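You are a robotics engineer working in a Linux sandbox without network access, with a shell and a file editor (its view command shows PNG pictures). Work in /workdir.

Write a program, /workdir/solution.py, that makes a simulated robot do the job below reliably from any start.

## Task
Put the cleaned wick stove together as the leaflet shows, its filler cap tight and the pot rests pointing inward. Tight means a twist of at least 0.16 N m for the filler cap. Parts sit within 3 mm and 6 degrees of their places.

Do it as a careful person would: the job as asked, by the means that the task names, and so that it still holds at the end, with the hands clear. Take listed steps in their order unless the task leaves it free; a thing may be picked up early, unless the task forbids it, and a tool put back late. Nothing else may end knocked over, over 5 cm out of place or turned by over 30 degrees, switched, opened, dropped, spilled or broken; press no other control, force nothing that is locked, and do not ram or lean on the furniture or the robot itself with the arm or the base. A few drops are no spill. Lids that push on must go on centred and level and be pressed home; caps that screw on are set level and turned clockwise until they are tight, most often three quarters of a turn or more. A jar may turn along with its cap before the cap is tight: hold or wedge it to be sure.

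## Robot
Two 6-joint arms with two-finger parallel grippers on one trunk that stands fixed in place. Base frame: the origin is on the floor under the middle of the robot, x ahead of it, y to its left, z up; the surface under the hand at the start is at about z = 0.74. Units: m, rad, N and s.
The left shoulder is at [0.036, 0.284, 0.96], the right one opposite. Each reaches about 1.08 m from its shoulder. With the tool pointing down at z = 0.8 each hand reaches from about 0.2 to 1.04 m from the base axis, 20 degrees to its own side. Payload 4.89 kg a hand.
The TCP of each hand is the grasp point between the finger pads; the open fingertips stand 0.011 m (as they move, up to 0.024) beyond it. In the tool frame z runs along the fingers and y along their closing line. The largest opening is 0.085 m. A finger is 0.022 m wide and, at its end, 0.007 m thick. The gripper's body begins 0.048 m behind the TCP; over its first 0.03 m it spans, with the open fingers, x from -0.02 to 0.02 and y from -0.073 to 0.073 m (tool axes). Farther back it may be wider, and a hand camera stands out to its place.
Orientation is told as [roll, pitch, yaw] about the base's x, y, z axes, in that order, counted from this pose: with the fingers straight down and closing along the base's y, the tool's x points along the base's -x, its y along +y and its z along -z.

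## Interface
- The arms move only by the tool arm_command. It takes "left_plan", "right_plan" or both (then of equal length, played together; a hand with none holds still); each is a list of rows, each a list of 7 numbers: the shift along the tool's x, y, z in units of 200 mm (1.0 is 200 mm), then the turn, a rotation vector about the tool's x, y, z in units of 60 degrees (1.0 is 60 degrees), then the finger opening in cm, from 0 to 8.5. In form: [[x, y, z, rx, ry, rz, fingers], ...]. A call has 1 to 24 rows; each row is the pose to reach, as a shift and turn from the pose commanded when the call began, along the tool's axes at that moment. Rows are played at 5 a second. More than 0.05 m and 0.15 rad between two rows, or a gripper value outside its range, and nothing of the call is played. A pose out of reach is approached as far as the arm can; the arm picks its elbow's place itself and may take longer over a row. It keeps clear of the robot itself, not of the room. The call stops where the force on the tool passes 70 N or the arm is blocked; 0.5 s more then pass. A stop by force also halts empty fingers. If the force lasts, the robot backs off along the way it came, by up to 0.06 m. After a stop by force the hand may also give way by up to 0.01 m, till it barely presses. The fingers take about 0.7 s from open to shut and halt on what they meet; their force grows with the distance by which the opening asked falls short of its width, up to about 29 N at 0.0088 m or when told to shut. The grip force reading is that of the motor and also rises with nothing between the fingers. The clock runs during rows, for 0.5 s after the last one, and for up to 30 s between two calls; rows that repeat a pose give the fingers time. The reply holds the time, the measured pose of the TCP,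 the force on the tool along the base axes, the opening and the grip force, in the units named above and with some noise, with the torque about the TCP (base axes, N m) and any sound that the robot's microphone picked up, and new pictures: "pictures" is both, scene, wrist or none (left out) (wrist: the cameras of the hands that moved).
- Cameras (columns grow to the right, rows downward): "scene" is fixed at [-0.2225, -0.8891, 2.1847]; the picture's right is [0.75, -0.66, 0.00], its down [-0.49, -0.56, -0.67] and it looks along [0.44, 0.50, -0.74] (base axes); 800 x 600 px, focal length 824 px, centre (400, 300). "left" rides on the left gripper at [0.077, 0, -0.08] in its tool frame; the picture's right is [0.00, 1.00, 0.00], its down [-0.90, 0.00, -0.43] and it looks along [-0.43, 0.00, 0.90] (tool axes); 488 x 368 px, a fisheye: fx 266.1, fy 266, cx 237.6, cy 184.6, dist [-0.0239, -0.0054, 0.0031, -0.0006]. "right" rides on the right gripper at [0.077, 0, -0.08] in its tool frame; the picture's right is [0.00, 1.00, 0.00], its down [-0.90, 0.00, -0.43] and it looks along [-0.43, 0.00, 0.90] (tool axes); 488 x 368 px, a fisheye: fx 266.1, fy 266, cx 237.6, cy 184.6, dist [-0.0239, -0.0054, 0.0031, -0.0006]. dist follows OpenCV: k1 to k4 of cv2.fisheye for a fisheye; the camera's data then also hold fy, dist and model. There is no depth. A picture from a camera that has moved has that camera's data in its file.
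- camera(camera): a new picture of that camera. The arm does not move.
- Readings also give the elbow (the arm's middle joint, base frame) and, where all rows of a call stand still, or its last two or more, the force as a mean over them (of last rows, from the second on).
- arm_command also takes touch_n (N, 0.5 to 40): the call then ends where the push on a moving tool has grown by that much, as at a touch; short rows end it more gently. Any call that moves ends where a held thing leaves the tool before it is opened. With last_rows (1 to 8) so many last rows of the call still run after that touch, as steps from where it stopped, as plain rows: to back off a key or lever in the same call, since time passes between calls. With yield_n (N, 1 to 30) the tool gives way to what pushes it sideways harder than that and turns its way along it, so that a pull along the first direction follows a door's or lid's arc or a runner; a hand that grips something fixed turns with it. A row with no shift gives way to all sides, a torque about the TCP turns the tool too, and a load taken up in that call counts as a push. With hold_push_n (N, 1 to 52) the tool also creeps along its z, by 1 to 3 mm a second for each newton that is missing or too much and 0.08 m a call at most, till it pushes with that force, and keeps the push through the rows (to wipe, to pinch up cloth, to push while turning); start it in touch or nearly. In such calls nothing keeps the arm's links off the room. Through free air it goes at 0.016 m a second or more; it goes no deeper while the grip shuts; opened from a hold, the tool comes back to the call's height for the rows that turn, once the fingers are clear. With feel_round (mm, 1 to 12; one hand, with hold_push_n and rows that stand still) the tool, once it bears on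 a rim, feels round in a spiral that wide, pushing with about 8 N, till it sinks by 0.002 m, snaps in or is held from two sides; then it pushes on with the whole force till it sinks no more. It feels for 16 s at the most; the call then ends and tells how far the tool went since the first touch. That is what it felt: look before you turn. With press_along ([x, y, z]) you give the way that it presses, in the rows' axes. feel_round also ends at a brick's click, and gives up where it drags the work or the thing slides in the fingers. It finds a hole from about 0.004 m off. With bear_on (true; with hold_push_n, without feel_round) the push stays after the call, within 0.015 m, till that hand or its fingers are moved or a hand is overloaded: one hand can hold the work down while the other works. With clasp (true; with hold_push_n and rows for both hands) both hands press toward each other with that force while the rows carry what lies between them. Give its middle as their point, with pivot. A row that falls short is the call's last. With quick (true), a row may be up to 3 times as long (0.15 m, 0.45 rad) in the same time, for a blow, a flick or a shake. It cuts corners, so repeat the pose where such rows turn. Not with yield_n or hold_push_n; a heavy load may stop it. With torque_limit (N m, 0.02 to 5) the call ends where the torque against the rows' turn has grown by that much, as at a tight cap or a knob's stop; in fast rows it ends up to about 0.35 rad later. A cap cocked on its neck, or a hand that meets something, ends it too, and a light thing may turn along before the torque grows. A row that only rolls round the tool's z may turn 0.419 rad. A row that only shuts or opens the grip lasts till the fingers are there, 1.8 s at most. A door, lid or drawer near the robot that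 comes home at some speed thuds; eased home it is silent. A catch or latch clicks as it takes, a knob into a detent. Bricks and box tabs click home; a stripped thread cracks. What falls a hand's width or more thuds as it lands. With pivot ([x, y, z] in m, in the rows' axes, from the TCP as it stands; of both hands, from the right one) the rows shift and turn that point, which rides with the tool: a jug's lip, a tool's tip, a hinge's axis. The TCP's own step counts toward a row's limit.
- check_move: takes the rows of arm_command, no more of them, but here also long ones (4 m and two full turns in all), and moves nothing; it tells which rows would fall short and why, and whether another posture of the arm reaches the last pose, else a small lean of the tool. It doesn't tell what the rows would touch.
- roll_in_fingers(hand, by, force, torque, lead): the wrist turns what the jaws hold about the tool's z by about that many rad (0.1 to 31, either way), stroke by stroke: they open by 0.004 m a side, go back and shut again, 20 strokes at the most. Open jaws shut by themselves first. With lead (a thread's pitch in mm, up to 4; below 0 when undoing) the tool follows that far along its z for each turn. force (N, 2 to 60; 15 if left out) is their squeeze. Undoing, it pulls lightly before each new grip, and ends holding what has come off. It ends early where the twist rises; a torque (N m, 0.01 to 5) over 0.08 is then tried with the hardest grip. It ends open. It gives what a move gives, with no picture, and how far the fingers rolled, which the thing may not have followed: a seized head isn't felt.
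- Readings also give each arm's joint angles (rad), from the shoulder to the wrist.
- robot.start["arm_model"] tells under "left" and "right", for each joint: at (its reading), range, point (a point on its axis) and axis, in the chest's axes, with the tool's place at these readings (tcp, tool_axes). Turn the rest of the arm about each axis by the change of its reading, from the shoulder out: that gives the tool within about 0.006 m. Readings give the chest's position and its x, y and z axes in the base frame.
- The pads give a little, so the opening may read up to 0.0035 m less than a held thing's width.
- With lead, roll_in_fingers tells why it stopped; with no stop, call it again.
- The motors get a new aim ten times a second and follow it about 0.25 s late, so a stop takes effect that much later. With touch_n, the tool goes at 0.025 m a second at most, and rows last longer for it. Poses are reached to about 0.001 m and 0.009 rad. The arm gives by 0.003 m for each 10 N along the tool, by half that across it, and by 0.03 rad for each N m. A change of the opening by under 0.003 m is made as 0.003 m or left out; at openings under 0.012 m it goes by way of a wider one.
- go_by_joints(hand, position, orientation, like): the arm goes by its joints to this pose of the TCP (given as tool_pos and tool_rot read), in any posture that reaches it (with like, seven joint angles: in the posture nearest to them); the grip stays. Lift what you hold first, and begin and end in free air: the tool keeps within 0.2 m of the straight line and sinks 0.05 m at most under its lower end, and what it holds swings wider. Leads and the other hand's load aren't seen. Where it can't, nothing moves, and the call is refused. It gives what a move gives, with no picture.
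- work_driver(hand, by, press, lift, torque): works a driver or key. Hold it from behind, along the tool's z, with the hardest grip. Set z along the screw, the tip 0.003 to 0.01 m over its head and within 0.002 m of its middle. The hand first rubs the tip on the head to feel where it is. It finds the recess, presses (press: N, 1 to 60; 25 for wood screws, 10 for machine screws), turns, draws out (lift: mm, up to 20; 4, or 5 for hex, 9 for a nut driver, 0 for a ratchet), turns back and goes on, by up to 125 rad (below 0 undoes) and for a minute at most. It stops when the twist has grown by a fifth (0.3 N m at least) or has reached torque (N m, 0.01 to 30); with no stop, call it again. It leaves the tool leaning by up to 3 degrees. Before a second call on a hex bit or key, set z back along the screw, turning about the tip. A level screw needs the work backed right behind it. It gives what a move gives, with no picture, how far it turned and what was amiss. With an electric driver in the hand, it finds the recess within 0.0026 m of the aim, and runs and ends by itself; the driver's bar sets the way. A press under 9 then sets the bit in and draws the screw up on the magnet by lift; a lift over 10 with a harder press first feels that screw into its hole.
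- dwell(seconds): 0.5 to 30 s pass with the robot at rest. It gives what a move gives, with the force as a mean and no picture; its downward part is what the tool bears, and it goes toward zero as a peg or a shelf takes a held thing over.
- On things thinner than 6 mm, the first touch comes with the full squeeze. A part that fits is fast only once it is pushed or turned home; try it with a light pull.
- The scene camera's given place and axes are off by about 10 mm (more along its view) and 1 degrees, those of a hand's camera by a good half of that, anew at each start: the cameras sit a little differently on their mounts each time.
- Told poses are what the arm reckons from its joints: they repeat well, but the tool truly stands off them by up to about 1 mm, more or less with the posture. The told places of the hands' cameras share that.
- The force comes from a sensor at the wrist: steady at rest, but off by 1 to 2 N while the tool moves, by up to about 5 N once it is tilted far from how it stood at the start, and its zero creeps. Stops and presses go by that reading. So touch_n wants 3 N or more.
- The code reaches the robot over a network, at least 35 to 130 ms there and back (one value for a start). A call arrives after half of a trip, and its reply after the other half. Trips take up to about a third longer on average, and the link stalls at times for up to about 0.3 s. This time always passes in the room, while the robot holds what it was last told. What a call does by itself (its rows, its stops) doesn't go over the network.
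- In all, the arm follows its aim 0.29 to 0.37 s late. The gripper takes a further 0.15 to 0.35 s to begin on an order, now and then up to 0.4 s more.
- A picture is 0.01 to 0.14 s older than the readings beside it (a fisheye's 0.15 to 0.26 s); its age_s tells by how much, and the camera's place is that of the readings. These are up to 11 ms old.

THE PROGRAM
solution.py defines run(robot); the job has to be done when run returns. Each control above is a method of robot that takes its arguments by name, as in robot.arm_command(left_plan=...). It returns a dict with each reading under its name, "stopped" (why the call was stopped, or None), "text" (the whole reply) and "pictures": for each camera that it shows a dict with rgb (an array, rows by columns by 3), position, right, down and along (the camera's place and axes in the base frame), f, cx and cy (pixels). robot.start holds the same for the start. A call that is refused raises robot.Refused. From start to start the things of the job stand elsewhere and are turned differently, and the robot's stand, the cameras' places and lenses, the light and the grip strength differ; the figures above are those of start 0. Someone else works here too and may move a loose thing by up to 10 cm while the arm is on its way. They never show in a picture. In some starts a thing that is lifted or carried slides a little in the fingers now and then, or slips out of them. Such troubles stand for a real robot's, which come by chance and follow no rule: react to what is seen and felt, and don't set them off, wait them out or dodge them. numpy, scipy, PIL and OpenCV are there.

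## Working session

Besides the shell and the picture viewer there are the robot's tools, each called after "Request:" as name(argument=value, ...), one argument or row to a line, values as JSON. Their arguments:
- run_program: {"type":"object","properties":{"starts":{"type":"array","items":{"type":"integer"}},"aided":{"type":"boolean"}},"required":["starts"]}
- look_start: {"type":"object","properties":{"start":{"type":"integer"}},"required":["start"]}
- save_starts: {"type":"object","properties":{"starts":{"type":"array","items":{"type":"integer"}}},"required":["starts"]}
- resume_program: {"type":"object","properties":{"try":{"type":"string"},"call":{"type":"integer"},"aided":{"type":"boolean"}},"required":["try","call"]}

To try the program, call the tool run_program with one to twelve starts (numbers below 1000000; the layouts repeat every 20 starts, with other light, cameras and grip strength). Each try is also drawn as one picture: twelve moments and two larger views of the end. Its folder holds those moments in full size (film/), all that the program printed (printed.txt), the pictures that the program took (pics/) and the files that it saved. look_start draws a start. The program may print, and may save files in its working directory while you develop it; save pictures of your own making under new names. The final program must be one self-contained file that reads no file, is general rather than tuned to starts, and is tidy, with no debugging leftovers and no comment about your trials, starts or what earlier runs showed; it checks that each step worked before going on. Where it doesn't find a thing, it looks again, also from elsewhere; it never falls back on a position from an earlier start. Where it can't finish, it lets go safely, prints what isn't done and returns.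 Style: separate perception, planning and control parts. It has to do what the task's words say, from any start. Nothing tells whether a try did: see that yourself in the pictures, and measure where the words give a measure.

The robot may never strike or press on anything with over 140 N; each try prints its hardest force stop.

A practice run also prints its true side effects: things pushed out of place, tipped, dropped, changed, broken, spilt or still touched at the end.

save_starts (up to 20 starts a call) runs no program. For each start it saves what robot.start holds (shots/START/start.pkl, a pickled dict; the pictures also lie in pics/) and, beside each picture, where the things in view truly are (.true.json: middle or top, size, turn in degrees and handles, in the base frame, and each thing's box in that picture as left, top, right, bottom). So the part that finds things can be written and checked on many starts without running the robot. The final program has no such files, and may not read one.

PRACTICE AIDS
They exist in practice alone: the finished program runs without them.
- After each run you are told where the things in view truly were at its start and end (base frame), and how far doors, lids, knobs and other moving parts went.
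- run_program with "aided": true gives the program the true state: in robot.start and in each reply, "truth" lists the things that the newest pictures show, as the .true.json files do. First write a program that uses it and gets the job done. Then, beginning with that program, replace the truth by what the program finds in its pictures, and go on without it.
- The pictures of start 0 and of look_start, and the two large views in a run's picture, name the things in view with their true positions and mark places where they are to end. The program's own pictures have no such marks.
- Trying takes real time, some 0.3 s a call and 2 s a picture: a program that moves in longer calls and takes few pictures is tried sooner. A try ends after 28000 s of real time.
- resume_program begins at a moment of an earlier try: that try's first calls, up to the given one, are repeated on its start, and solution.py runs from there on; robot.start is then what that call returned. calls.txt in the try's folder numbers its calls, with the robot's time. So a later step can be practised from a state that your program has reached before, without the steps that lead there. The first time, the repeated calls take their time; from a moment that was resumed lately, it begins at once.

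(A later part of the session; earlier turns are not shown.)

View /workdir/runs/002_start1/pics/000_scene.png

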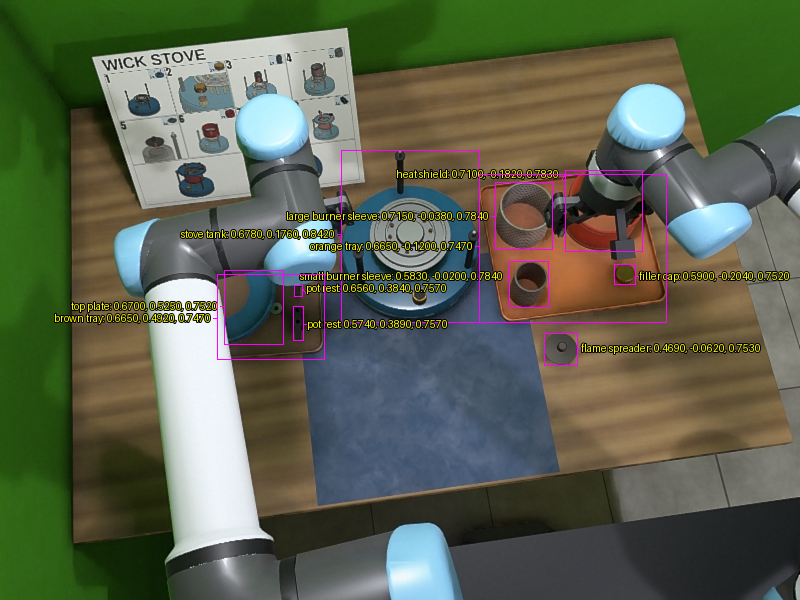

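```bash
cd /workdir; mkdir -p tmp; cat > tmp/sheet.py <<'E'
import pickle,numpy as np,cv2,json
from PIL import Image
ims=[];hs=[]
for s in range(20):
    d=pickle.load(open(f'shots/{s}/start.pkl','rb'))
    im=d['pictures']['scene']['rgb'].copy()
    cv2.putText(im,str(s),(10,40),0,1.5,(255,255,0),3)
    ims.append(cv2.resize(im,(500,375),interpolation=cv2.INTER_AREA))
    th={}
    for c in ['scene','left','right']:
        for t in json.load(open(f'shots/{s}/pics/000_{c}.true.json'))['things']:
            th[(t['name'],tuple(t['centre']))]=t
    print('==',s,d['left_tool_pos'],d['right_tool_pos'],np.round(d['pictures']['scene']['position'],2),d['pictures']['scene']['f'],d['pictures']['left']['f'],d['pictures']['right']['f'],d['pictures']['left']['rgb'].shape, d['chest position'])
    for t in th.values(): print('   ',t['name'],t['centre'],t['size'],t['yaw'],t['tilt'],t['foot_top_z'])
for k in range(2):
    Image.fromarray(np.vstack([np.hstack(ims[k*12+i*4:k*12+i*4+4]) for i in range(3 if k==0 else 2)])).save(f'tmp/sheet{k}.png')
E
python3 tmp/sheet.py
```

```text
== 0 [0.5222, 0.204, 1.109] [0.5785, -0.3555, 1.0117] [-0.22 -0.89  2.18] 824.2 266.1 266.1 (368, 488, 3) [0.0, -0.0002, 0.9599]
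    stove tank [0.611, -0.013, 0.842] [0.246, 0.246, 0.205] -90.0 0 [0.74, 0.945]
    small burner sleeve [0.533, -0.22, 0.784] [0.057, 0.057, 0.08] 180.0 0 [0.744, 0.824]
    large burner sleeve [0.665, -0.238, 0.784] [0.095, 0.095, 0.08] 180.0 0 [0.744, 0.824]
    flame spreader [0.394, -0.27, 0.753] [0.058, 0.058, 0.027] -114.0 0 [0.74, 0.767]
    heat shield [0.66, -0.382, 0.783] [0.133, 0.133, 0.078] 180.0 0 [0.744, 0.822]
    top plate [0.615, 0.329, 0.752] [0.209, 0.217, 0.016] -80.0 0 [0.744, 0.76]
    pot rest [0.534, 0.185, 0.757] [0.06, 0.014, 0.026] 2.0 0 [0.744, 0.77]
    pot rest [0.615, 0.188, 0.757] [0.06, 0.014, 0.026] 2.0 0 [0.744, 0.77]
    pot rest [0.697, 0.19, 0.757] [0.06, 0.014, 0.026] 2.0 0 [0.744, 0.77]
    filler cap [0.525, -0.425, 0.752] [0.034, 0.034, 0.016] 180.0 0 [0.744, 0.76]
    orange tray [0.615, -0.32, 0.747] [0.3, 0.27, 0.014] -90.0 0 [0.74, 0.754]
    brown tray [0.614, 0.296, 0.747] [0.3, 0.27, 0.014] -88.0 0 [0.74, 0.754]
== 1 [0.5883, 0.3418, 1.1022] [0.5567, -0.064, 1.0824] [0.12 0.27 2.15] 824.2 266.1 266.1 (368, 488, 3) [-0.0, -0.0001, 0.9599]
    stove tank [0.678, 0.176, 0.842] [0.246, 0.246, 0.205] -89.0 0 [0.74, 0.945]
    small burner sleeve [0.583, -0.02, 0.784] [0.057, 0.057, 0.08] 180.0 0 [0.744, 0.824]
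    large burner sleeve [0.715, -0.038, 0.784] [0.095, 0.095, 0.08] 180.0 0 [0.744, 0.824]
    flame spreader [0.469, -0.062, 0.753] [0.058, 0.058, 0.027] -87.0 0 [0.74, 0.767]
    heat shield [0.71, -0.182, 0.783] [0.133, 0.133, 0.078] 180.0 0 [0.744, 0.822]
    top plate [0.67, 0.525, 0.752] [0.209, 0.217, 0.016] -86.0 0 [0.744, 0.76]
    pot rest [0.574, 0.389, 0.757] [0.06, 0.014, 0.026] -4.0 0 [0.744, 0.77]
    pot rest [0.656, 0.384, 0.757] [0.06, 0.014, 0.026] -4.0 0 [0.744, 0.77]
    pot rest [0.738, 0.378, 0.757] [0.06, 0.014, 0.026] -4.0 0 [0.744, 0.77]
    filler cap [0.59, -0.204, 0.752] [0.034, 0.034, 0.016] -163.0 0 [0.744, 0.76]
    orange tray [0.665, -0.12, 0.747] [0.3, 0.27, 0.014] -90.0 0 [0.74, 0.754]
    brown tray [0.665, 0.492, 0.747] [0.3, 0.27, 0.014] -94.0 0 [0.74, 0.754]
== 2 [0.505, 0.3256, 1.0909] [0.6432, -0.2462, 1.0736] [ 0.17 -0.63  1.4 ] 824.2 266.1 266.1 (368, 488, 3) [0.0, 0.0, 0.96]
    stove tank [0.654, 0.086, 0.842] [0.246, 0.246, 0.205] -95.0 0 [0.74, 0.945]
    small burner sleeve [0.583, -0.12, 0.784] [0.057, 0.057, 0.08] 180.0 0 [0.744, 0.824]
    large burner sleeve [0.715, -0.138, 0.784] [0.095, 0.095, 0.08] 180.0 0 [0.744, 0.824]
    flame spreader [0.466, -0.178, 0.753] [0.058, 0.058, 0.027] -94.0 0 [0.74, 0.767]
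    heat shield [0.71, -0.282, 0.783] [0.133, 0.133, 0.078] 180.0 0 [0.744, 0.822]
    top plate [0.667, 0.423, 0.752] [0.209, 0.217, 0.016] -82.0 0 [0.744, 0.76]
    pot rest [0.581, 0.282, 0.757] [0.06, 0.014, 0.026] 0.0 0 [0.744, 0.77]
    pot rest [0.663, 0.282, 0.757] [0.06, 0.014, 0.026] 0.0 0 [0.744, 0.77]
    pot rest [0.745, 0.282, 0.757] [0.06, 0.014, 0.026] 0.0 0 [0.744, 0.77]
    filler cap [0.602, -0.331, 0.752] [0.034, 0.034, 0.016] -165.0 0 [0.744, 0.76]
    orange tray [0.665, -0.22, 0.747] [0.3, 0.27, 0.014] -90.0 0 [0.74, 0.754]
    brown tray [0.665, 0.39, 0.747] [0.3, 0.27, 0.014] -90.0 0 [0.74, 0.754]
== 3 [0.5603, 0.2374, 1.0493] [0.5196, -0.209, 1.0531] [ 0.03 -0.68  1.84] 824.2 266.1 266.1 (368, 488, 3) [0.0001, -0.0001, 0.9601]
    stove tank [0.612, 0.088, 0.842] [0.246, 0.246, 0.205] -88.0 0 [0.74, 0.945]
    small burner sleeve [0.533, -0.12, 0.784] [0.057, 0.057, 0.08] 180.0 0 [0.744, 0.824]
    large burner sleeve [0.665, -0.138, 0.784] [0.095, 0.095, 0.08] 180.0 0 [0.744, 0.824]
    flame spreader [0.354, -0.147, 0.753] [0.058, 0.058, 0.027] 68.0 0 [0.74, 0.767]
    heat shield [0.66, -0.282, 0.783] [0.133, 0.133, 0.078] 180.0 0 [0.744, 0.822]
    top plate [0.622, 0.42, 0.752] [0.209, 0.217, 0.016] -83.0 0 [0.744, 0.76]
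    pot rest [0.533, 0.281, 0.757] [0.06, 0.014, 0.026] -1.0 0 [0.744, 0.77]
    pot rest [0.615, 0.279, 0.757] [0.06, 0.014, 0.026] -1.0 0 [0.744, 0.77]
    pot rest [0.697, 0.277, 0.757] [0.06, 0.014, 0.026] -1.0 0 [0.744, 0.77]
    filler cap [0.525, -0.325, 0.752] [0.034, 0.034, 0.016] 180.0 0 [0.744, 0.76]
    orange tray [0.615, -0.22, 0.747] [0.3, 0.27, 0.014] -90.0 0 [0.74, 0.754]
    brown tray [0.619, 0.387, 0.747] [0.3, 0.27, 0.014] -91.0 0 [0.74, 0.754]
    stove leaflet [0.901, 0.338, 0.873] [0.42, 0.193, 0.265] -85.0 0 [0.74, 1.005]
== 4 [0.6563, 0.2967, 1.0796] [0.5914, -0.2983, 1.0634] [-0.02 -0.76  1.86] 824.2 266.1 266.1 (368, 488, 3) [-0.0001, 0.0001, 0.9601]
    stove tank [0.592, 0.033, 0.842] [0.246, 0.246, 0.205] -87.0 0 [0.74, 0.945]
    small burner sleeve [0.533, -0.17, 0.784] [0.057, 0.057, 0.08] 180.0 0 [0.744, 0.824]
    large burner sleeve [0.665, -0.188, 0.784] [0.095, 0.095, 0.08] 180.0 0 [0.744, 0.824]
    flame spreader [0.359, -0.217, 0.753] [0.058, 0.058, 0.027] 178.0 0 [0.74, 0.767]
    heat shield [0.663, -0.341, 0.783] [0.133, 0.133, 0.078] -62.0 0 [0.744, 0.822]
    top plate [0.631, 0.371, 0.752] [0.209, 0.217, 0.016] 77.0 0 [0.744, 0.76]
    pot rest [0.535, 0.234, 0.757] [0.06, 0.014, 0.026] -179.0 0 [0.744, 0.77]
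    pot rest [0.609, 0.229, 0.757] [0.06, 0.014, 0.026] -4.0 0 [0.744, 0.77]
    pot rest [0.691, 0.224, 0.757] [0.06, 0.014, 0.026] -4.0 0 [0.744, 0.77]
    filler cap [0.545, -0.356, 0.752] [0.034, 0.034, 0.016] -13.0 0 [0.744, 0.76]
    orange tray [0.615, -0.27, 0.747] [0.3, 0.27, 0.014] -90.0 0 [0.74, 0.754]
    brown tray [0.618, 0.337, 0.747] [0.3, 0.27, 0.014] -94.0 0 [0.74, 0.754]
    stove leaflet [0.89, 0.352, 0.873] [0.42, 0.193, 0.265] -89.0 0 [0.74, 1.005]
== 5 [0.5723, 0.217, 1.0658] [0.6502, -0.3397, 1.0708] [ 0.14 -0.43  1.62] 813.4 266.1 266.1 (368, 488, 3) [0.0001, -0.0001, 0.9602]
    stove tank [0.672, 0.035, 0.842] [0.246, 0.246, 0.205] -88.0 0 [0.74, 0.945]
    small burner sleeve [0.583, -0.166, 0.784] [0.057, 0.057, 0.08] -179.0 0 [0.744, 0.824]
    large burner sleeve [0.716, -0.183, 0.784] [0.095, 0.095, 0.08] -179.0 0 [0.744, 0.824]
    flame spreader [0.484, -0.179, 0.753] [0.058, 0.058, 0.027] 79.0 0 [0.74, 0.767]
    heat shield [0.712, -0.327, 0.783] [0.133, 0.133, 0.078] -179.0 0 [0.744, 0.822]
    top plate [0.667, 0.373, 0.752] [0.209, 0.217, 0.016] -82.0 0 [0.744, 0.76]
    pot rest [0.581, 0.232, 0.757] [0.06, 0.014, 0.026] 0.0 0 [0.744, 0.77]
    pot rest [0.663, 0.232, 0.757] [0.06, 0.014, 0.026] 0.0 0 [0.744, 0.77]
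    pot rest [0.745, 0.232, 0.757] [0.06, 0.014, 0.026] 0.0 0 [0.744, 0.77]
    filler cap [0.577, -0.371, 0.752] [0.034, 0.034, 0.016] -179.0 0 [0.744, 0.76]
    orange tray [0.666, -0.265, 0.747] [0.3, 0.27, 0.014] -89.0 0 [0.74, 0.754]
    brown tray [0.665, 0.34, 0.747] [0.3, 0.27, 0.014] -90.0 0 [0.74, 0.754]
== 6 [0.5697, 0.2808, 1.028] [0.5468, -0.1227, 1.0965] [-0.17 -0.91  1.36] 824.2 266.1 266.1 (368, 488, 3) [-0.0001, -0.0001, 0.9601]
    stove tank [0.593, 0.09, 0.842] [0.246, 0.246, 0.205] -86.0 0 [0.74, 0.945]
    small burner sleeve [0.533, -0.12, 0.784] [0.057, 0.057, 0.08] 180.0 0 [0.744, 0.824]
    large burner sleeve [0.665, -0.138, 0.784] [0.095, 0.095, 0.08] 180.0 0 [0.744, 0.824]
    flame spreader [0.376, -0.194, 0.753] [0.058, 0.058, 0.027] 93.0 0 [0.74, 0.767]
    heat shield [0.66, -0.282, 0.783] [0.133, 0.133, 0.078] 180.0 0 [0.744, 0.822]
    top plate [0.617, 0.423, 0.752] [0.209, 0.217, 0.016] -82.0 0 [0.744, 0.76]
    pot rest [0.531, 0.282, 0.757] [0.06, 0.014, 0.026] 0.0 0 [0.744, 0.77]
    pot rest [0.613, 0.282, 0.757] [0.06, 0.014, 0.026] 0.0 0 [0.744, 0.77]
    pot rest [0.695, 0.282, 0.757] [0.06, 0.014, 0.026] 0.0 0 [0.744, 0.77]
    filler cap [0.556, -0.3, 0.752] [0.034, 0.034, 0.016] 94.0 0 [0.744, 0.76]
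    brown tray [0.615, 0.39, 0.747] [0.3, 0.27, 0.014] -90.0 0 [0.74, 0.754]
    orange tray [0.615, -0.22, 0.747] [0.3, 0.27, 0.014] -90.0 0 [0.74, 0.754]
    stove leaflet [0.901, 0.367, 0.873] [0.42, 0.193, 0.265] -87.0 0 [0.74, 1.005]
== 7 [0.5787, 0.2851, 1.0396] [0.5935, -0.1534, 1.1112] [-0.02 -0.86  2.27] 824.2 266.1 266.1 (368, 488, 3) [0.0001, -0.0001, 0.96]
    stove tank [0.619, 0.068, 0.842] [0.246, 0.246, 0.205] -90.0 0 [0.74, 0.945]
    small burner sleeve [0.533, -0.12, 0.784] [0.057, 0.057, 0.08] 180.0 0 [0.744, 0.824]
    large burner sleeve [0.7, -0.143, 0.784] [0.095, 0.095, 0.08] -98.0 0 [0.744, 0.824]
    flame spreader [0.539, -0.194, 0.757] [0.058, 0.058, 0.027] 93.0 0 [0.744, 0.771]
    heat shield [0.66, -0.282, 0.783] [0.133, 0.133, 0.078] 180.0 0 [0.744, 0.822]
    top plate [0.627, 0.417, 0.752] [0.209, 0.217, 0.016] -85.0 0 [0.744, 0.76]
    pot rest [0.532, 0.281, 0.757] [0.06, 0.014, 0.026] -3.0 0 [0.744, 0.77]
    pot rest [0.614, 0.276, 0.757] [0.06, 0.014, 0.026] -3.0 0 [0.744, 0.77]
    pot rest [0.696, 0.271, 0.757] [0.06, 0.014, 0.026] -3.0 0 [0.744, 0.77]
    filler cap [0.547, -0.342, 0.752] [0.034, 0.034, 0.016] 107.0 0 [0.744, 0.76]
    brown tray [0.622, 0.383, 0.747] [0.3, 0.27, 0.014] -93.0 0 [0.74, 0.754]
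    orange tray [0.615, -0.22, 0.747] [0.3, 0.27, 0.014] -90.0 0 [0.74, 0.754]
    stove leaflet [0.907, 0.428, 0.873] [0.42, 0.193, 0.265] -89.0 0 [0.74, 1.005]
== 8 [0.5291, 0.3895, 1.0588] [0.5465, -0.1235, 1.1167] [0.32 0.2  1.87] 673.0 266.1 266.1 (368, 488, 3) [-0.0, -0.0001, 0.9598]
    stove tank [0.606, 0.134, 0.842] [0.246, 0.246, 0.205] -85.0 0 [0.74, 0.945]
    small burner sleeve [0.533, -0.07, 0.784] [0.057, 0.057, 0.08] 180.0 0 [0.744, 0.824]
    large burner sleeve [0.665, -0.088, 0.784] [0.095, 0.095, 0.08] 180.0 0 [0.744, 0.824]
    flame spreader [0.435, -0.095, 0.753] [0.058, 0.058, 0.027] -151.0 0 [0.74, 0.767]
    heat shield [0.659, -0.251, 0.783] [0.133, 0.133, 0.078] 98.0 0 [0.744, 0.822]
    top plate [0.62, 0.475, 0.752] [0.209, 0.217, 0.016] -82.0 0 [0.744, 0.76]
    pot rest [0.533, 0.334, 0.757] [0.06, 0.014, 0.026] 0.0 0 [0.744, 0.77]
    pot rest [0.615, 0.334, 0.757] [0.06, 0.014, 0.026] 0.0 0 [0.744, 0.77]
    pot rest [0.697, 0.333, 0.757] [0.06, 0.014, 0.026] 0.0 0 [0.744, 0.77]
    filler cap [0.525, -0.275, 0.752] [0.034, 0.034, 0.016] 180.0 0 [0.744, 0.76]
    brown tray [0.617, 0.442, 0.747] [0.3, 0.27, 0.014] -90.0 0 [0.74, 0.754]
    orange tray [0.615, -0.17, 0.747] [0.3, 0.27, 0.014] -90.0 0 [0.74, 0.754]
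    stove leaflet [0.917, 0.41, 0.873] [0.42, 0.193, 0.265] -90.0 0 [0.74, 1.005]
== 9 [0.5555, 0.237, 1.0102] [0.6413, -0.2398, 1.0492] [ 0.06 -0.74  1.83] 824.2 266.1 266.1 (368, 488, 3) [-0.0, 0.0, 0.9601]
    stove tank [0.624, 0.088, 0.842] [0.246, 0.246, 0.205] -88.0 0 [0.74, 0.945]
    small burner sleeve [0.533, -0.12, 0.784] [0.057, 0.057, 0.08] 180.0 0 [0.744, 0.824]
    large burner sleeve [0.665, -0.138, 0.784] [0.095, 0.095, 0.08] 180.0 0 [0.744, 0.824]
    flame spreader [0.385, -0.212, 0.753] [0.058, 0.058, 0.027] 95.0 0 [0.74, 0.767]
    heat shield [0.66, -0.282, 0.783] [0.133, 0.133, 0.078] 180.0 0 [0.744, 0.822]
    top plate [0.617, 0.423, 0.752] [0.209, 0.217, 0.016] -82.0 0 [0.744, 0.76]
    pot rest [0.531, 0.282, 0.757] [0.06, 0.014, 0.026] 0.0 0 [0.744, 0.77]
    pot rest [0.613, 0.282, 0.757] [0.06, 0.014, 0.026] 0.0 0 [0.744, 0.77]
    pot rest [0.695, 0.282, 0.757] [0.06, 0.014, 0.026] 0.0 0 [0.744, 0.77]
    filler cap [0.539, -0.297, 0.752] [0.034, 0.034, 0.016] -45.0 0 [0.744, 0.76]
    orange tray [0.615, -0.22, 0.747] [0.3, 0.27, 0.014] -90.0 0 [0.74, 0.754]
    brown tray [0.615, 0.39, 0.747] [0.3, 0.27, 0.014] -90.0 0 [0.74, 0.754]
    stove leaflet [0.868, 0.352, 0.873] [0.42, 0.193, 0.265] -91.0 0 [0.74, 1.005]
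== 10 [0.6315, 0.2214, 1.0783] [0.4949, -0.2633, 1.0477] [ 0.18 -1.37  1.8 ] 824.2 266.1 266.1 (368, 488, 3) [-0.0001, 0.0001, 0.9599]
    stove tank [0.679, 0.043, 0.842] [0.246, 0.246, 0.205] -91.0 0 [0.74, 0.945]
    small burner sleeve [0.604, -0.168, 0.784] [0.057, 0.057, 0.08] 176.0 0 [0.744, 0.824]
    large burner sleeve [0.734, -0.196, 0.784] [0.095, 0.095, 0.08] 176.0 0 [0.744, 0.824]
    flame spreader [0.59, -0.306, 0.757] [0.058, 0.058, 0.027] 25.0 0 [0.744, 0.771]
    heat shield [0.718, -0.339, 0.783] [0.133, 0.133, 0.078] 176.0 0 [0.744, 0.822]
    top plate [0.669, 0.372, 0.752] [0.209, 0.217, 0.016] -80.0 0 [0.744, 0.76]
    pot rest [0.588, 0.228, 0.757] [0.06, 0.014, 0.026] 2.0 0 [0.744, 0.77]
    pot rest [0.67, 0.23, 0.757] [0.06, 0.014, 0.026] 2.0 0 [0.744, 0.77]
    pot rest [0.752, 0.233, 0.757] [0.06, 0.014, 0.026] 2.0 0 [0.744, 0.77]
    filler cap [0.618, -0.381, 0.752] [0.034, 0.034, 0.016] -3.0 0 [0.744, 0.76]
    orange tray [0.678, -0.274, 0.747] [0.3, 0.27, 0.014] -94.0 0 [0.74, 0.754]
    brown tray [0.668, 0.338, 0.747] [0.3, 0.27, 0.014] -88.0 0 [0.74, 0.754]
    stove leaflet [0.95, 0.307, 0.873] [0.42, 0.193, 0.265] -84.0 0 [0.74, 1.005]
== 11 [0.6557, 0.4299, 1.0334] [0.6357, -0.1666, 1.0669] [0.27 0.13 1.85] 751.8 266.1 266.1 (368, 488, 3) [0.0, -0.0001, 0.96]
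    stove tank [0.619, 0.097, 0.842] [0.246, 0.246, 0.205] -90.0 0 [0.74, 0.945]
    small burner sleeve [0.563, -0.115, 0.784] [0.057, 0.057, 0.08] -174.0 0 [0.744, 0.824]
    large burner sleeve [0.696, -0.119, 0.784] [0.095, 0.095, 0.08] -174.0 0 [0.744, 0.824]
    flame spreader [0.443, -0.202, 0.753] [0.058, 0.058, 0.027] -168.0 0 [0.74, 0.767]
    heat shield [0.707, -0.263, 0.783] [0.133, 0.133, 0.078] -174.0 0 [0.744, 0.822]
    top plate [0.622, 0.429, 0.752] [0.209, 0.217, 0.016] -81.0 0 [0.744, 0.76]
    pot rest [0.537, 0.286, 0.757] [0.06, 0.014, 0.026] 1.0 0 [0.744, 0.77]
    pot rest [0.619, 0.288, 0.757] [0.06, 0.014, 0.026] 1.0 0 [0.744, 0.77]
    pot rest [0.701, 0.289, 0.757] [0.06, 0.014, 0.026] 1.0 0 [0.744, 0.77]
    filler cap [0.577, -0.32, 0.752] [0.034, 0.034, 0.016] -174.0 0 [0.744, 0.76]
    brown tray [0.62, 0.396, 0.747] [0.3, 0.27, 0.014] -89.0 0 [0.74, 0.754]
    stove leaflet [0.895, 0.349, 0.873] [0.42, 0.193, 0.265] -85.0 0 [0.74, 1.005]
    orange tray [0.655, -0.206, 0.747] [0.3, 0.27, 0.014] -84.0 0 [0.74, 0.754]
== 12 [0.6533, 0.2365, 1.0292] [0.5551, -0.3389, 1.1006] [ 0.19 -0.    2.24] 824.2 266.1 266.1 (368, 488, 3) [0.0001, -0.0001, 0.96]
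    stove tank [0.629, -0.02, 0.842] [0.246, 0.246, 0.205] -93.0 0 [0.74, 0.945]
    small burner sleeve [0.533, -0.22, 0.784] [0.057, 0.057, 0.08] 180.0 0 [0.744, 0.824]
    large burner sleeve [0.665, -0.238, 0.784] [0.095, 0.095, 0.08] 180.0 0 [0.744, 0.824]
    flame spreader [0.356, -0.268, 0.753] [0.058, 0.058, 0.027] 174.0 0 [0.74, 0.767]
    heat shield [0.675, -0.385, 0.783] [0.133, 0.133, 0.078] -109.0 0 [0.744, 0.822]
    top plate [0.623, 0.313, 0.752] [0.209, 0.217, 0.016] -83.0 0 [0.744, 0.76]
    pot rest [0.535, 0.173, 0.757] [0.06, 0.014, 0.026] -1.0 0 [0.744, 0.77]
    pot rest [0.617, 0.172, 0.757] [0.06, 0.014, 0.026] -1.0 0 [0.744, 0.77]
    pot rest [0.699, 0.17, 0.757] [0.06, 0.014, 0.026] -1.0 0 [0.744, 0.77]
    filler cap [0.547, -0.397, 0.752] [0.034, 0.034, 0.016] -27.0 0 [0.744, 0.76]
    brown tray [0.62, 0.279, 0.747] [0.3, 0.27, 0.014] -91.0 0 [0.74, 0.754]
    stove leaflet [0.919, 0.326, 0.873] [0.42, 0.193, 0.265] -91.0 0 [0.74, 1.005]
    orange tray [0.615, -0.32, 0.747] [0.3, 0.27, 0.014] -90.0 0 [0.74, 0.754]
== 13 [0.6354, 0.1777, 1.0142] [0.6205, -0.3036, 1.1073] [ 0.15 -0.84  1.14] 824.2 266.1 266.1 (368, 488, 3) [0.0001, -0.0001, 0.96]
    stove tank [0.654, -0.006, 0.842] [0.246, 0.246, 0.205] -93.0 0 [0.74, 0.945]
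    small burner sleeve [0.598, -0.218, 0.784] [0.057, 0.057, 0.08] -176.0 0 [0.744, 0.824]
    large burner sleeve [0.731, -0.227, 0.784] [0.095, 0.095, 0.08] -176.0 0 [0.744, 0.824]
    flame spreader [0.447, -0.284, 0.753] [0.058, 0.058, 0.027] 60.0 0 [0.74, 0.767]
    heat shield [0.736, -0.371, 0.783] [0.133, 0.133, 0.078] -176.0 0 [0.744, 0.822]
    top plate [0.667, 0.323, 0.752] [0.209, 0.217, 0.016] -82.0 0 [0.744, 0.76]
    pot rest [0.581, 0.182, 0.757] [0.06, 0.014, 0.026] 0.0 0 [0.744, 0.77]
    pot rest [0.663, 0.182, 0.757] [0.06, 0.014, 0.026] 0.0 0 [0.744, 0.77]
    pot rest [0.745, 0.182, 0.757] [0.06, 0.014, 0.026] 0.0 0 [0.744, 0.77]
    filler cap [0.623, -0.403, 0.752] [0.034, 0.034, 0.016] -61.0 0 [0.744, 0.76]
    brown tray [0.665, 0.29, 0.747] [0.3, 0.27, 0.014] -90.0 0 [0.74, 0.754]
    orange tray [0.687, -0.312, 0.747] [0.3, 0.27, 0.014] -86.0 0 [0.74, 0.754]
    stove leaflet [0.93, 0.344, 0.873] [0.42, 0.193, 0.265] -93.0 0 [0.74, 1.005]
== 14 [0.5495, 0.4047, 1.0941] [0.5535, -0.087, 1.0965] [-0.28 -0.73  2.16] 824.2 266.1 266.1 (368, 488, 3) [-0.0002, -0.0002, 0.9602]
    stove tank [0.618, 0.132, 0.842] [0.246, 0.246, 0.205] -88.0 0 [0.74, 0.945]
    small burner sleeve [0.537, -0.066, 0.784] [0.057, 0.057, 0.08] 178.0 0 [0.744, 0.824]
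    large burner sleeve [0.668, -0.09, 0.784] [0.095, 0.095, 0.08] 178.0 0 [0.744, 0.824]
    flame spreader [0.529, -0.197, 0.757] [0.058, 0.058, 0.027] -90.0 0 [0.744, 0.771]
    heat shield [0.657, -0.233, 0.783] [0.133, 0.133, 0.078] 178.0 0 [0.744, 0.822]
    top plate [0.614, 0.464, 0.752] [0.209, 0.217, 0.016] -81.0 0 [0.744, 0.76]
    pot rest [0.53, 0.321, 0.757] [0.06, 0.014, 0.026] 1.0 0 [0.744, 0.77]
    pot rest [0.612, 0.322, 0.757] [0.06, 0.014, 0.026] 1.0 0 [0.744, 0.77]
    pot rest [0.694, 0.323, 0.757] [0.06, 0.014, 0.026] 1.0 0 [0.744, 0.77]
    filler cap [0.545, -0.296, 0.752] [0.034, 0.034, 0.016] -36.0 0 [0.744, 0.76]
    brown tray [0.613, 0.43, 0.747] [0.3, 0.27, 0.014] -89.0 0 [0.74, 0.754]
    orange tray [0.615, -0.17, 0.747] [0.3, 0.27, 0.014] -92.0 0 [0.74, 0.754]
    stove leaflet [0.897, 0.382, 0.873] [0.42, 0.193, 0.265] -87.0 0 [0.74, 1.005]
== 15 [0.6007, 0.3326, 1.0389] [0.5748, -0.1756, 1.0498] [0.4  0.06 1.86] 824.2 266.1 266.1 (368, 488, 3) [-0.0001, 0.0, 0.9602]
    stove tank [0.722, 0.121, 0.842] [0.246, 0.246, 0.205] -91.0 0 [0.74, 0.945]
    small burner sleeve [0.633, -0.07, 0.784] [0.057, 0.057, 0.08] 180.0 0 [0.744, 0.824]
    large burner sleeve [0.765, -0.088, 0.784] [0.095, 0.095, 0.08] 180.0 0 [0.744, 0.824]
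    flame spreader [0.548, -0.119, 0.753] [0.058, 0.058, 0.027] -175.0 0 [0.74, 0.767]
    heat shield [0.76, -0.232, 0.783] [0.133, 0.133, 0.078] 180.0 0 [0.744, 0.822]
    top plate [0.717, 0.48, 0.752] [0.209, 0.217, 0.016] -85.0 0 [0.744, 0.76]
    pot rest [0.624, 0.343, 0.757] [0.06, 0.014, 0.026] -3.0 0 [0.744, 0.77]
    pot rest [0.706, 0.339, 0.757] [0.06, 0.014, 0.026] -3.0 0 [0.744, 0.77]
    pot rest [0.788, 0.335, 0.757] [0.06, 0.014, 0.026] -3.0 0 [0.744, 0.77]
    filler cap [0.625, -0.275, 0.752] [0.034, 0.034, 0.016] 180.0 0 [0.744, 0.76]
    brown tray [0.713, 0.447, 0.747] [0.3, 0.27, 0.014] -93.0 0 [0.74, 0.754]
    orange tray [0.715, -0.17, 0.747] [0.3, 0.27, 0.014] -90.0 0 [0.74, 0.754]
    stove leaflet [0.996, 0.325, 0.873] [0.42, 0.193, 0.265] -90.0 0 [0.74, 1.005]
== 16 [0.663, 0.2899, 1.0258] [0.6663, -0.2562, 1.0741] [-0.1  -0.93  2.13] 824.2 266.1 266.1 (368, 488, 3) [-0.0001, -0.0002, 0.9599]
    stove tank [0.626, 0.092, 0.842] [0.246, 0.246, 0.205] -89.0 0 [0.74, 0.945]
    small burner sleeve [0.533, -0.12, 0.784] [0.057, 0.057, 0.08] 180.0 0 [0.744, 0.824]
    large burner sleeve [0.665, -0.138, 0.784] [0.095, 0.095, 0.08] 180.0 0 [0.744, 0.824]
    flame spreader [0.412, -0.128, 0.753] [0.058, 0.058, 0.027] 113.0 0 [0.74, 0.767]
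    heat shield [0.66, -0.282, 0.783] [0.133, 0.133, 0.078] 180.0 0 [0.744, 0.822]
    top plate [0.621, 0.431, 0.752] [0.209, 0.217, 0.016] -86.0 0 [0.744, 0.76]
    pot rest [0.525, 0.296, 0.757] [0.06, 0.014, 0.026] -4.0 0 [0.744, 0.77]
    pot rest [0.606, 0.29, 0.757] [0.06, 0.014, 0.026] -4.0 0 [0.744, 0.77]
    pot rest [0.688, 0.284, 0.757] [0.06, 0.014, 0.026] -4.0 0 [0.744, 0.77]
    filler cap [0.559, -0.298, 0.752] [0.034, 0.034, 0.016] -69.0 0 [0.744, 0.76]
    brown tray [0.616, 0.398, 0.747] [0.3, 0.27, 0.014] -94.0 0 [0.74, 0.754]
    stove leaflet [0.9, 0.359, 0.873] [0.42, 0.193, 0.265] -85.0 0 [0.74, 1.005]
    orange tray [0.615, -0.22, 0.747] [0.3, 0.27, 0.014] -90.0 0 [0.74, 0.754]
== 17 [0.5313, 0.1778, 1.0316] [0.6668, -0.3126, 1.062] [-0.1  -0.95  2.14] 824.2 266.1 266.1 (368, 488, 3) [-0.0001, 0.0001, 0.9599]
    stove tank [0.665, 0.032, 0.842] [0.246, 0.246, 0.205] -88.0 0 [0.74, 0.945]
    small burner sleeve [0.587, -0.168, 0.784] [0.057, 0.057, 0.08] 180.0 0 [0.744, 0.824]
    large burner sleeve [0.719, -0.187, 0.784] [0.095, 0.095, 0.08] 180.0 0 [0.744, 0.824]
    flame spreader [0.432, -0.181, 0.753] [0.058, 0.058, 0.027] -166.0 0 [0.74, 0.767]
    heat shield [0.713, -0.331, 0.783] [0.133, 0.133, 0.078] 180.0 0 [0.744, 0.822]
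    top plate [0.672, 0.382, 0.752] [0.209, 0.217, 0.016] -82.0 0 [0.744, 0.76]
    pot rest [0.585, 0.241, 0.757] [0.06, 0.014, 0.026] 0.0 0 [0.744, 0.77]
    pot rest [0.667, 0.241, 0.757] [0.06, 0.014, 0.026] 0.0 0 [0.744, 0.77]
    pot rest [0.749, 0.241, 0.757] [0.06, 0.014, 0.026] 0.0 0 [0.744, 0.77]
    filler cap [0.593, -0.346, 0.752] [0.034, 0.034, 0.016] -63.0 0 [0.744, 0.76]
    orange tray [0.668, -0.269, 0.747] [0.3, 0.27, 0.014] -90.0 0 [0.74, 0.754]
    brown tray [0.669, 0.349, 0.747] [0.3, 0.27, 0.014] -90.0 0 [0.74, 0.754]
== 18 [0.5253, 0.3442, 1.0563] [0.5441, -0.1347, 1.0479] [-0.06 -0.69  1.8 ] 824.2 266.1 266.1 (368, 488, 3) [0.0001, 0.0001, 0.9601]
    stove tank [0.605, 0.085, 0.842] [0.246, 0.246, 0.205] -87.0 0 [0.74, 0.945]
    small burner sleeve [0.533, -0.12, 0.784] [0.057, 0.057, 0.08] 180.0 0 [0.744, 0.824]
    large burner sleeve [0.665, -0.138, 0.784] [0.095, 0.095, 0.08] 180.0 0 [0.744, 0.824]
    flame spreader [0.531, -0.245, 0.757] [0.058, 0.058, 0.027] 5.0 0 [0.744, 0.771]
    heat shield [0.66, -0.282, 0.783] [0.133, 0.133, 0.078] 180.0 0 [0.744, 0.822]
    top plate [0.617, 0.424, 0.752] [0.209, 0.217, 0.016] -83.0 0 [0.744, 0.76]
    pot rest [0.528, 0.284, 0.757] [0.06, 0.014, 0.026] -1.0 0 [0.744, 0.77]
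    pot rest [0.61, 0.283, 0.757] [0.06, 0.014, 0.026] -1.0 0 [0.744, 0.77]
    pot rest [0.692, 0.281, 0.757] [0.06, 0.014, 0.026] -1.0 0 [0.744, 0.77]
    filler cap [0.525, -0.325, 0.752] [0.034, 0.034, 0.016] 180.0 0 [0.744, 0.76]
    orange tray [0.615, -0.22, 0.747] [0.3, 0.27, 0.014] -90.0 0 [0.74, 0.754]
    brown tray [0.614, 0.391, 0.747] [0.3, 0.27, 0.014] -91.0 0 [0.74, 0.754]
    stove leaflet [0.891, 0.373, 0.873] [0.42, 0.193, 0.265] -93.0 0 [0.74, 1.005]
== 19 [0.614, 0.3793, 1.023] [0.5364, -0.162, 1.0249] [-0.03 -0.65  1.12] 824.2 266.1 266.1 (368, 488, 3) [0.0, 0.0002, 0.9601]
    stove tank [0.605, 0.087, 0.842] [0.246, 0.246, 0.205] -93.0 0 [0.74, 0.945]
    small burner sleeve [0.533, -0.12, 0.784] [0.057, 0.057, 0.08] 180.0 0 [0.744, 0.824]
    large burner sleeve [0.665, -0.138, 0.784] [0.095, 0.095, 0.08] 180.0 0 [0.744, 0.824]
    flame spreader [0.538, -0.256, 0.757] [0.058, 0.058, 0.027] -17.0 0 [0.744, 0.771]
    heat shield [0.66, -0.282, 0.783] [0.133, 0.133, 0.078] 180.0 0 [0.744, 0.822]
    top plate [0.617, 0.423, 0.752] [0.209, 0.217, 0.016] -82.0 0 [0.744, 0.76]
    pot rest [0.531, 0.282, 0.757] [0.06, 0.014, 0.026] 0.0 0 [0.744, 0.77]
    pot rest [0.613, 0.282, 0.757] [0.06, 0.014, 0.026] 0.0 0 [0.744, 0.77]
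    pot rest [0.695, 0.282, 0.757] [0.06, 0.014, 0.026] 0.0 0 [0.744, 0.77]
    filler cap [0.525, -0.325, 0.752] [0.034, 0.034, 0.016] 180.0 0 [0.744, 0.76]
    brown tray [0.615, 0.39, 0.747] [0.3, 0.27, 0.014] -90.0 0 [0.74, 0.754]
    orange tray [0.615, -0.22, 0.747] [0.3, 0.27, 0.014] -90.0 0 [0.74, 0.754]
    stove leaflet [0.899, 0.447, 0.873] [0.42, 0.193, 0.265] -84.0 0 [0.74, 1.005]
```

View /workdir/tmp/sheet0.png

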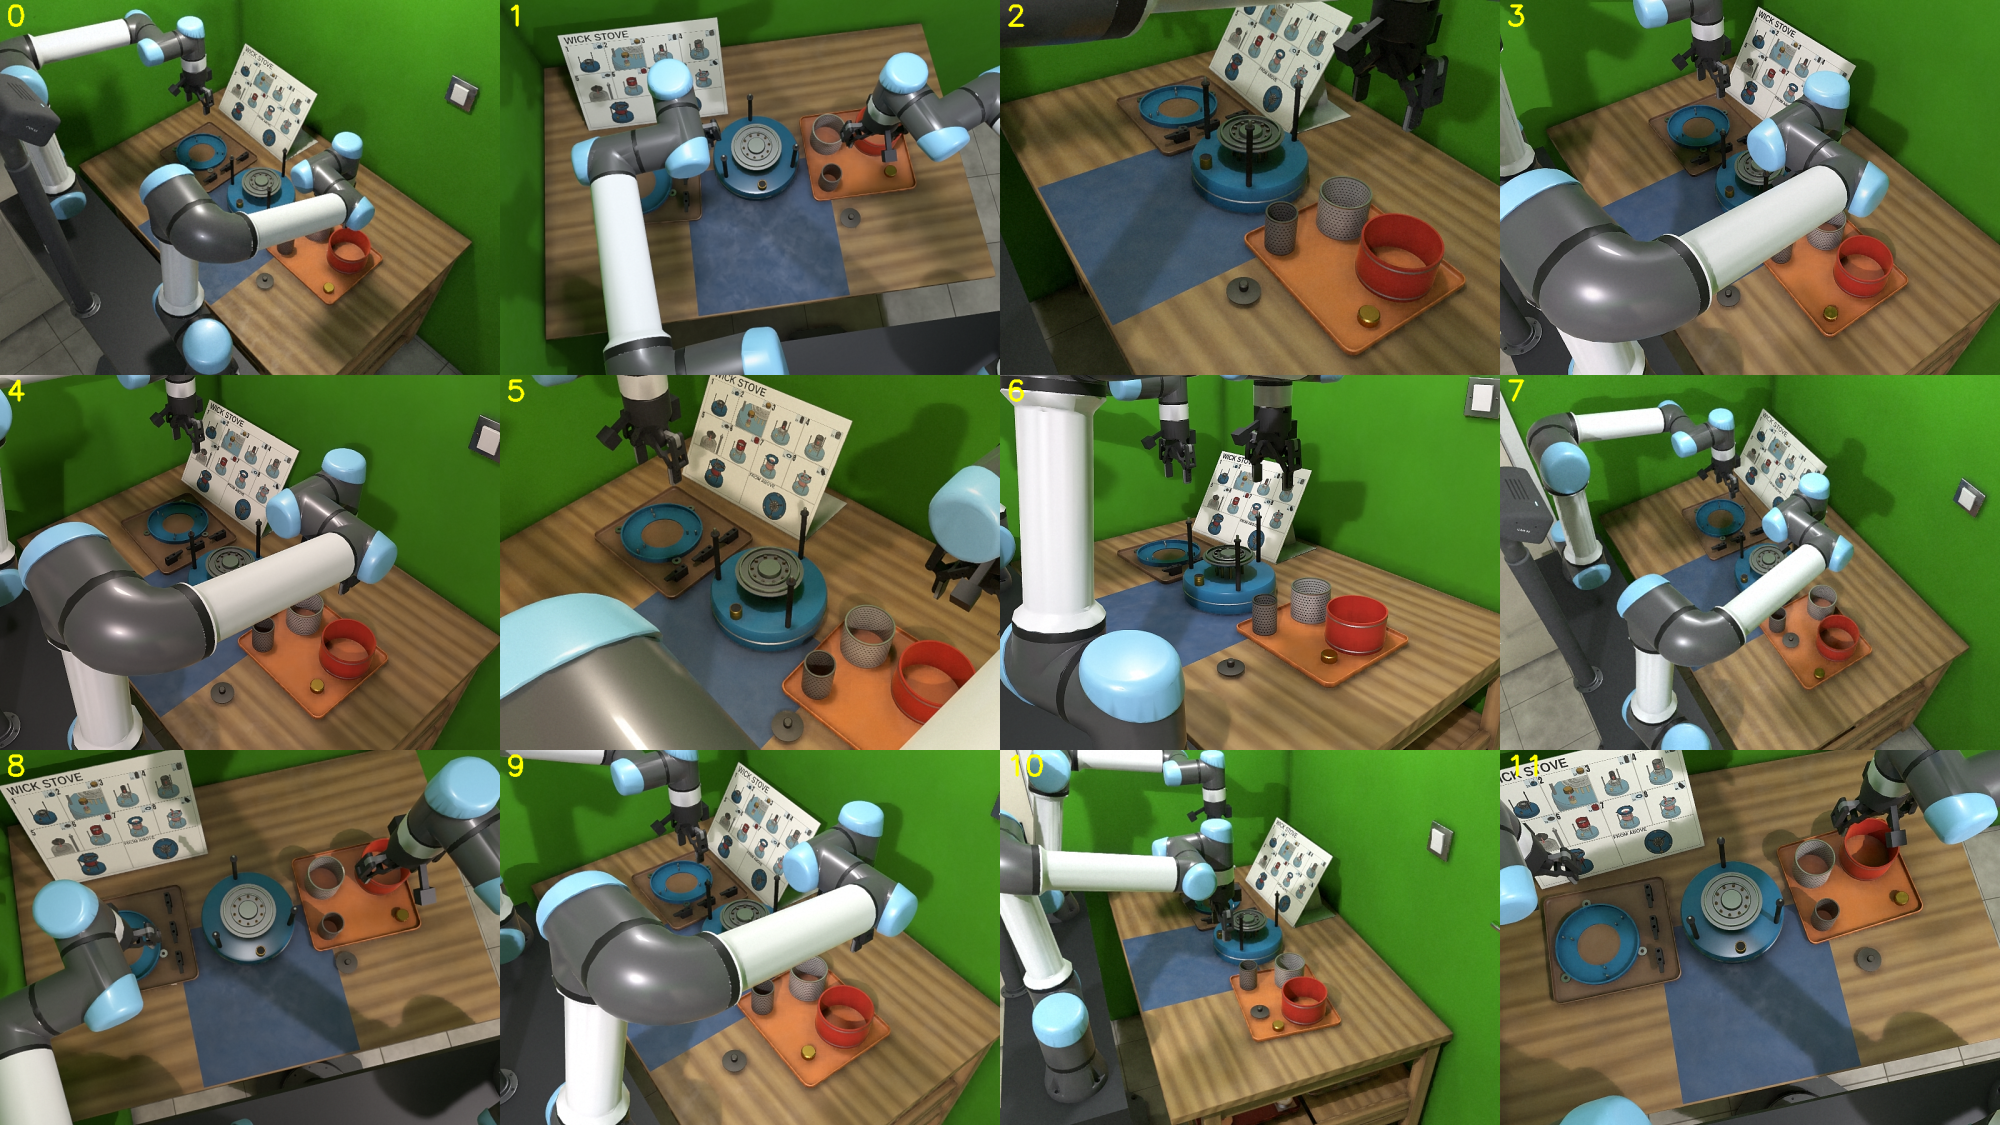

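View /workdir/tmp/sheet1.png

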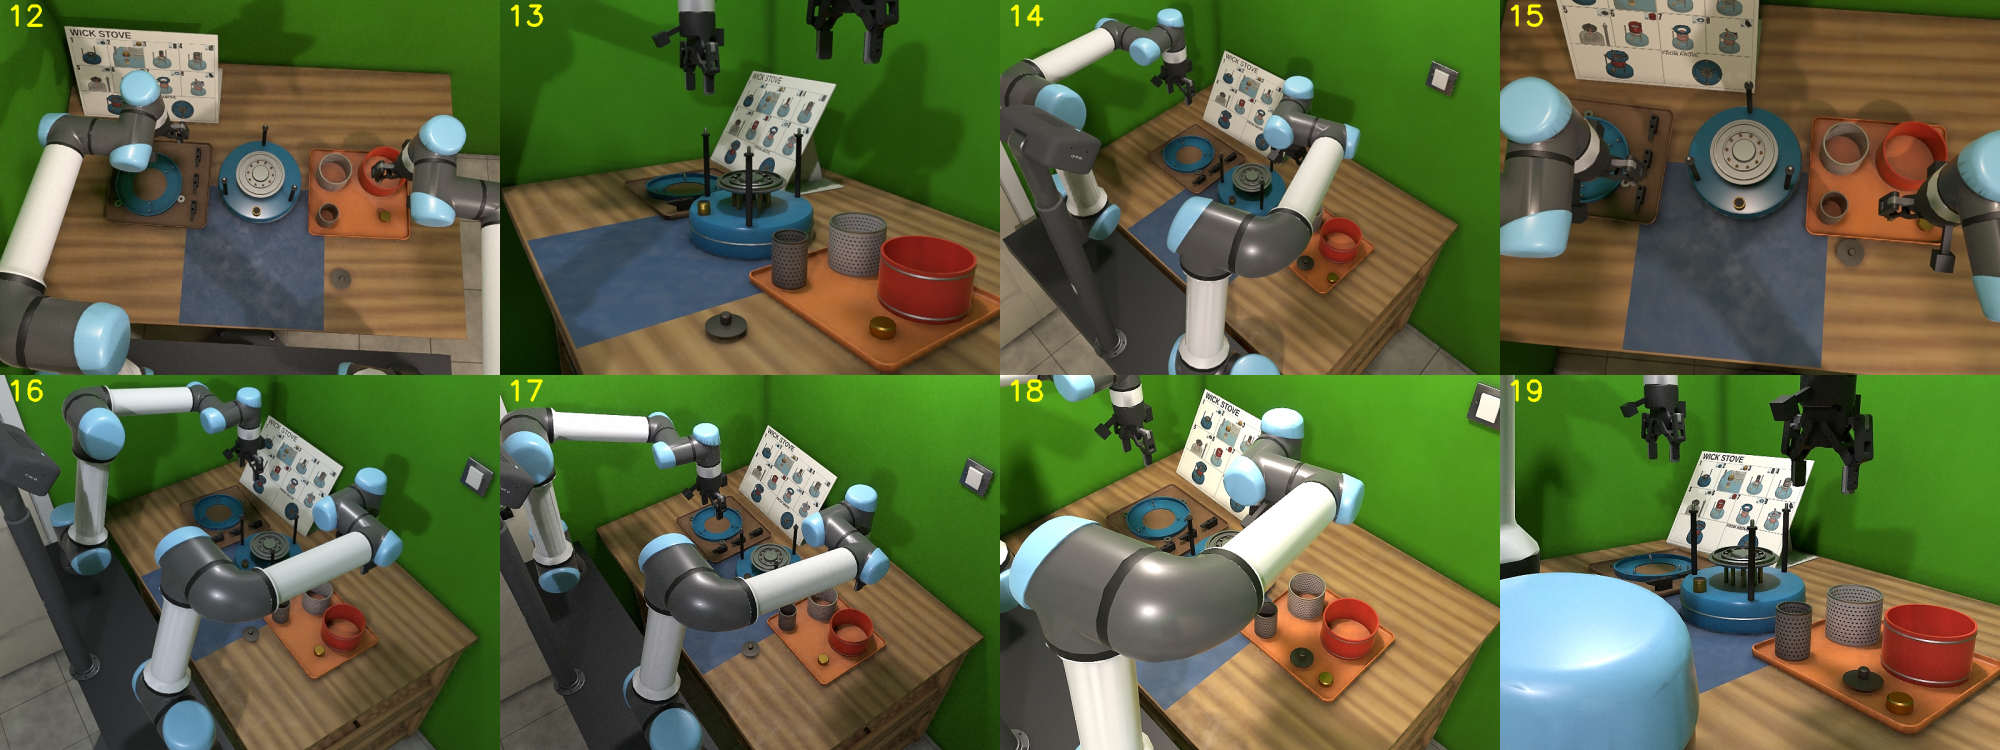

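```bash
cd /workdir; cat > tmp/base.py <<'E'
import numpy as np, cv2, pickle, time
from scipy.spatial.transform import Rotation as Rot
R0=np.diag([-1.,1.,-1.])
def rpy2R(rpy): return Rot.from_euler('xyz',rpy).as_matrix()@R0
class Arm:
    def __init__(s,robot,side):
        s.r=robot; s.side=side; st=robot.start
        s.p=np.array(st[side+'_tool_pos']); s.R=rpy2R(st[side+'_tool_rot']); s.g=min(8.5,st[side+'_grip_width']*100); s.last=st
    def go(s,p,R=None,g=None,step=0.045,rstep=0.14,hold=0,**kw):
        R=s.R if R is None else R; p=np.array(p,float)
        if g is not None: s.g=g
        while True:
            d=s.R.T@(p-s.p); rv=Rot.from_matrix(s.R.T@R).as_rotvec()
            n=max(1,int(np.ceil(max(np.linalg.norm(d)/step,np.linalg.norm(rv)/rstep))))
            m=min(n,24-hold)
            rows=[list(d*(i+1)/n/0.2)+list(rv*(i+1)/n/(np.pi/3))+[s.g] for i in range(m)]
            if m==n: rows+= [rows[-1]]*hold
            k=dict(kw)
            if m<n: k.pop('pictures',None)
            rep=s.r.arm_command(**{s.side+'_plan':[[float(v) for v in r] for r in rows]},**k)
            s.last=rep
            s.p=s.p+s.R@d*m/n; s.R=s.R@Rot.from_rotvec(rv*m/n).as_matrix()
            if rep['stopped']:
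                print('stopped',rep['stopped']); s.sync(); return rep
            if m==n: return rep
    def sync(s):
        s.p=np.array(s.last[s.side+'_tool_pos']); s.R=rpy2R(s.last[s.side+'_tool_rot'])
    def meas(s): return np.array(s.last[s.side+'_tool_pos']), rpy2R(s.last[s.side+'_tool_rot'])
    def cam_at(s,c,yaw,down):
        """camera at c, looking with heading yaw and depression angle down"""
        pitch=-(np.radians(64.5)-down)
        R=Rot.from_euler('z',yaw).as_matrix()@Rot.from_euler('y',pitch).as_matrix()@R0
        return np.array(c)-R@np.array([0.077,0,-0.08]),R
E
cat tmp/base.py > solution.py; cat >> solution.py <<'E'
def run(robot):
    L=Arm(robot,'left'); Rr=Arm(robot,'right')
    shots={}
    def snap(a,name):
        rep=robot.camera(camera=a.side)
        shots[name]=dict(pic=rep['pictures'][a.side],pos=rep.get(a.side+'_tool_pos'),rot=rep.get(a.side+'_tool_rot'))
        print(name,a.p,rep.get(a.side+'_tool_pos'),rep.get(a.side+'_tool_rot'))
    # start 3: leaflet at .901,.338
    r=np.radians
    p,R=L.cam_at([0.60,0.33,1.04],r(0),r(22)); L.go(p,R,hold=2); snap(L,'leaf0')
    print(L.last['text'])
    for i,(y,z) in enumerate([(0.44,1.0),(0.33,1.0),(0.23,1.0),(0.23,0.93),(0.33,0.93),(0.44,0.93)]):
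        p,R=L.cam_at([0.70,y,z],r(0),r(20)); L.go(p,R,hold=2); snap(L,f'leaf{i+1}')
    p,R=L.cam_at([0.60,0.33,1.04],r(0),r(22)); L.go(p,R)
    L.go([0.62,0.42,0.9],R0,hold=2); snap(L,'plate0')
    L.go([0.60,0.42,0.80],R0,hold=2); snap(L,'plate1')
    L.go([0.60,0.29,0.81],R0,hold=2); snap(L,'rest0')
    L.go([0.60,0.35,0.84],R0)
    L.go([0.615,0.30,0.81],rpy2R([0,0,-np.pi/2]),hold=2); snap(L,'rest1')
    L.go([0.6,0.42,1.05],R0)
    Rr.go([0.58,0.088,1.02],R0,hold=2); snap(Rr,'tank0')
    Rr.go([0.60,0.088,0.92],R0,hold=2); snap(Rr,'tank1')
    Rr.go([0.52,0.088,0.92],R0)
    Rr.go([0.51,0.088,0.86],R0,hold=2); snap(Rr,'tank2')
    p,R=Rr.cam_at([0.33,0.088,0.92],r(0),r(20)); Rr.go(p,R,hold=2); snap(Rr,'tank3')
    Rr.go([0.45,0.088,1.0],R0)
    Rr.go([0.58,-0.2,1.0],R0)
    Rr.go([0.58,-0.2,0.9],R0,hold=2); snap(Rr,'tray0')
    Rr.go([0.525,-0.325,0.80],R0,hold=2); snap(Rr,'cap0')
    Rr.go([0.36,-0.2,0.9],R0)
    Rr.go([0.354,-0.147,0.80],R0,hold=2); snap(Rr,'spr0')
    Rr.go([0.354,-0.147,1.0],R0)
    pickle.dump(shots,open('shots.pkl','wb'))
E
```

```text
(no output)
```

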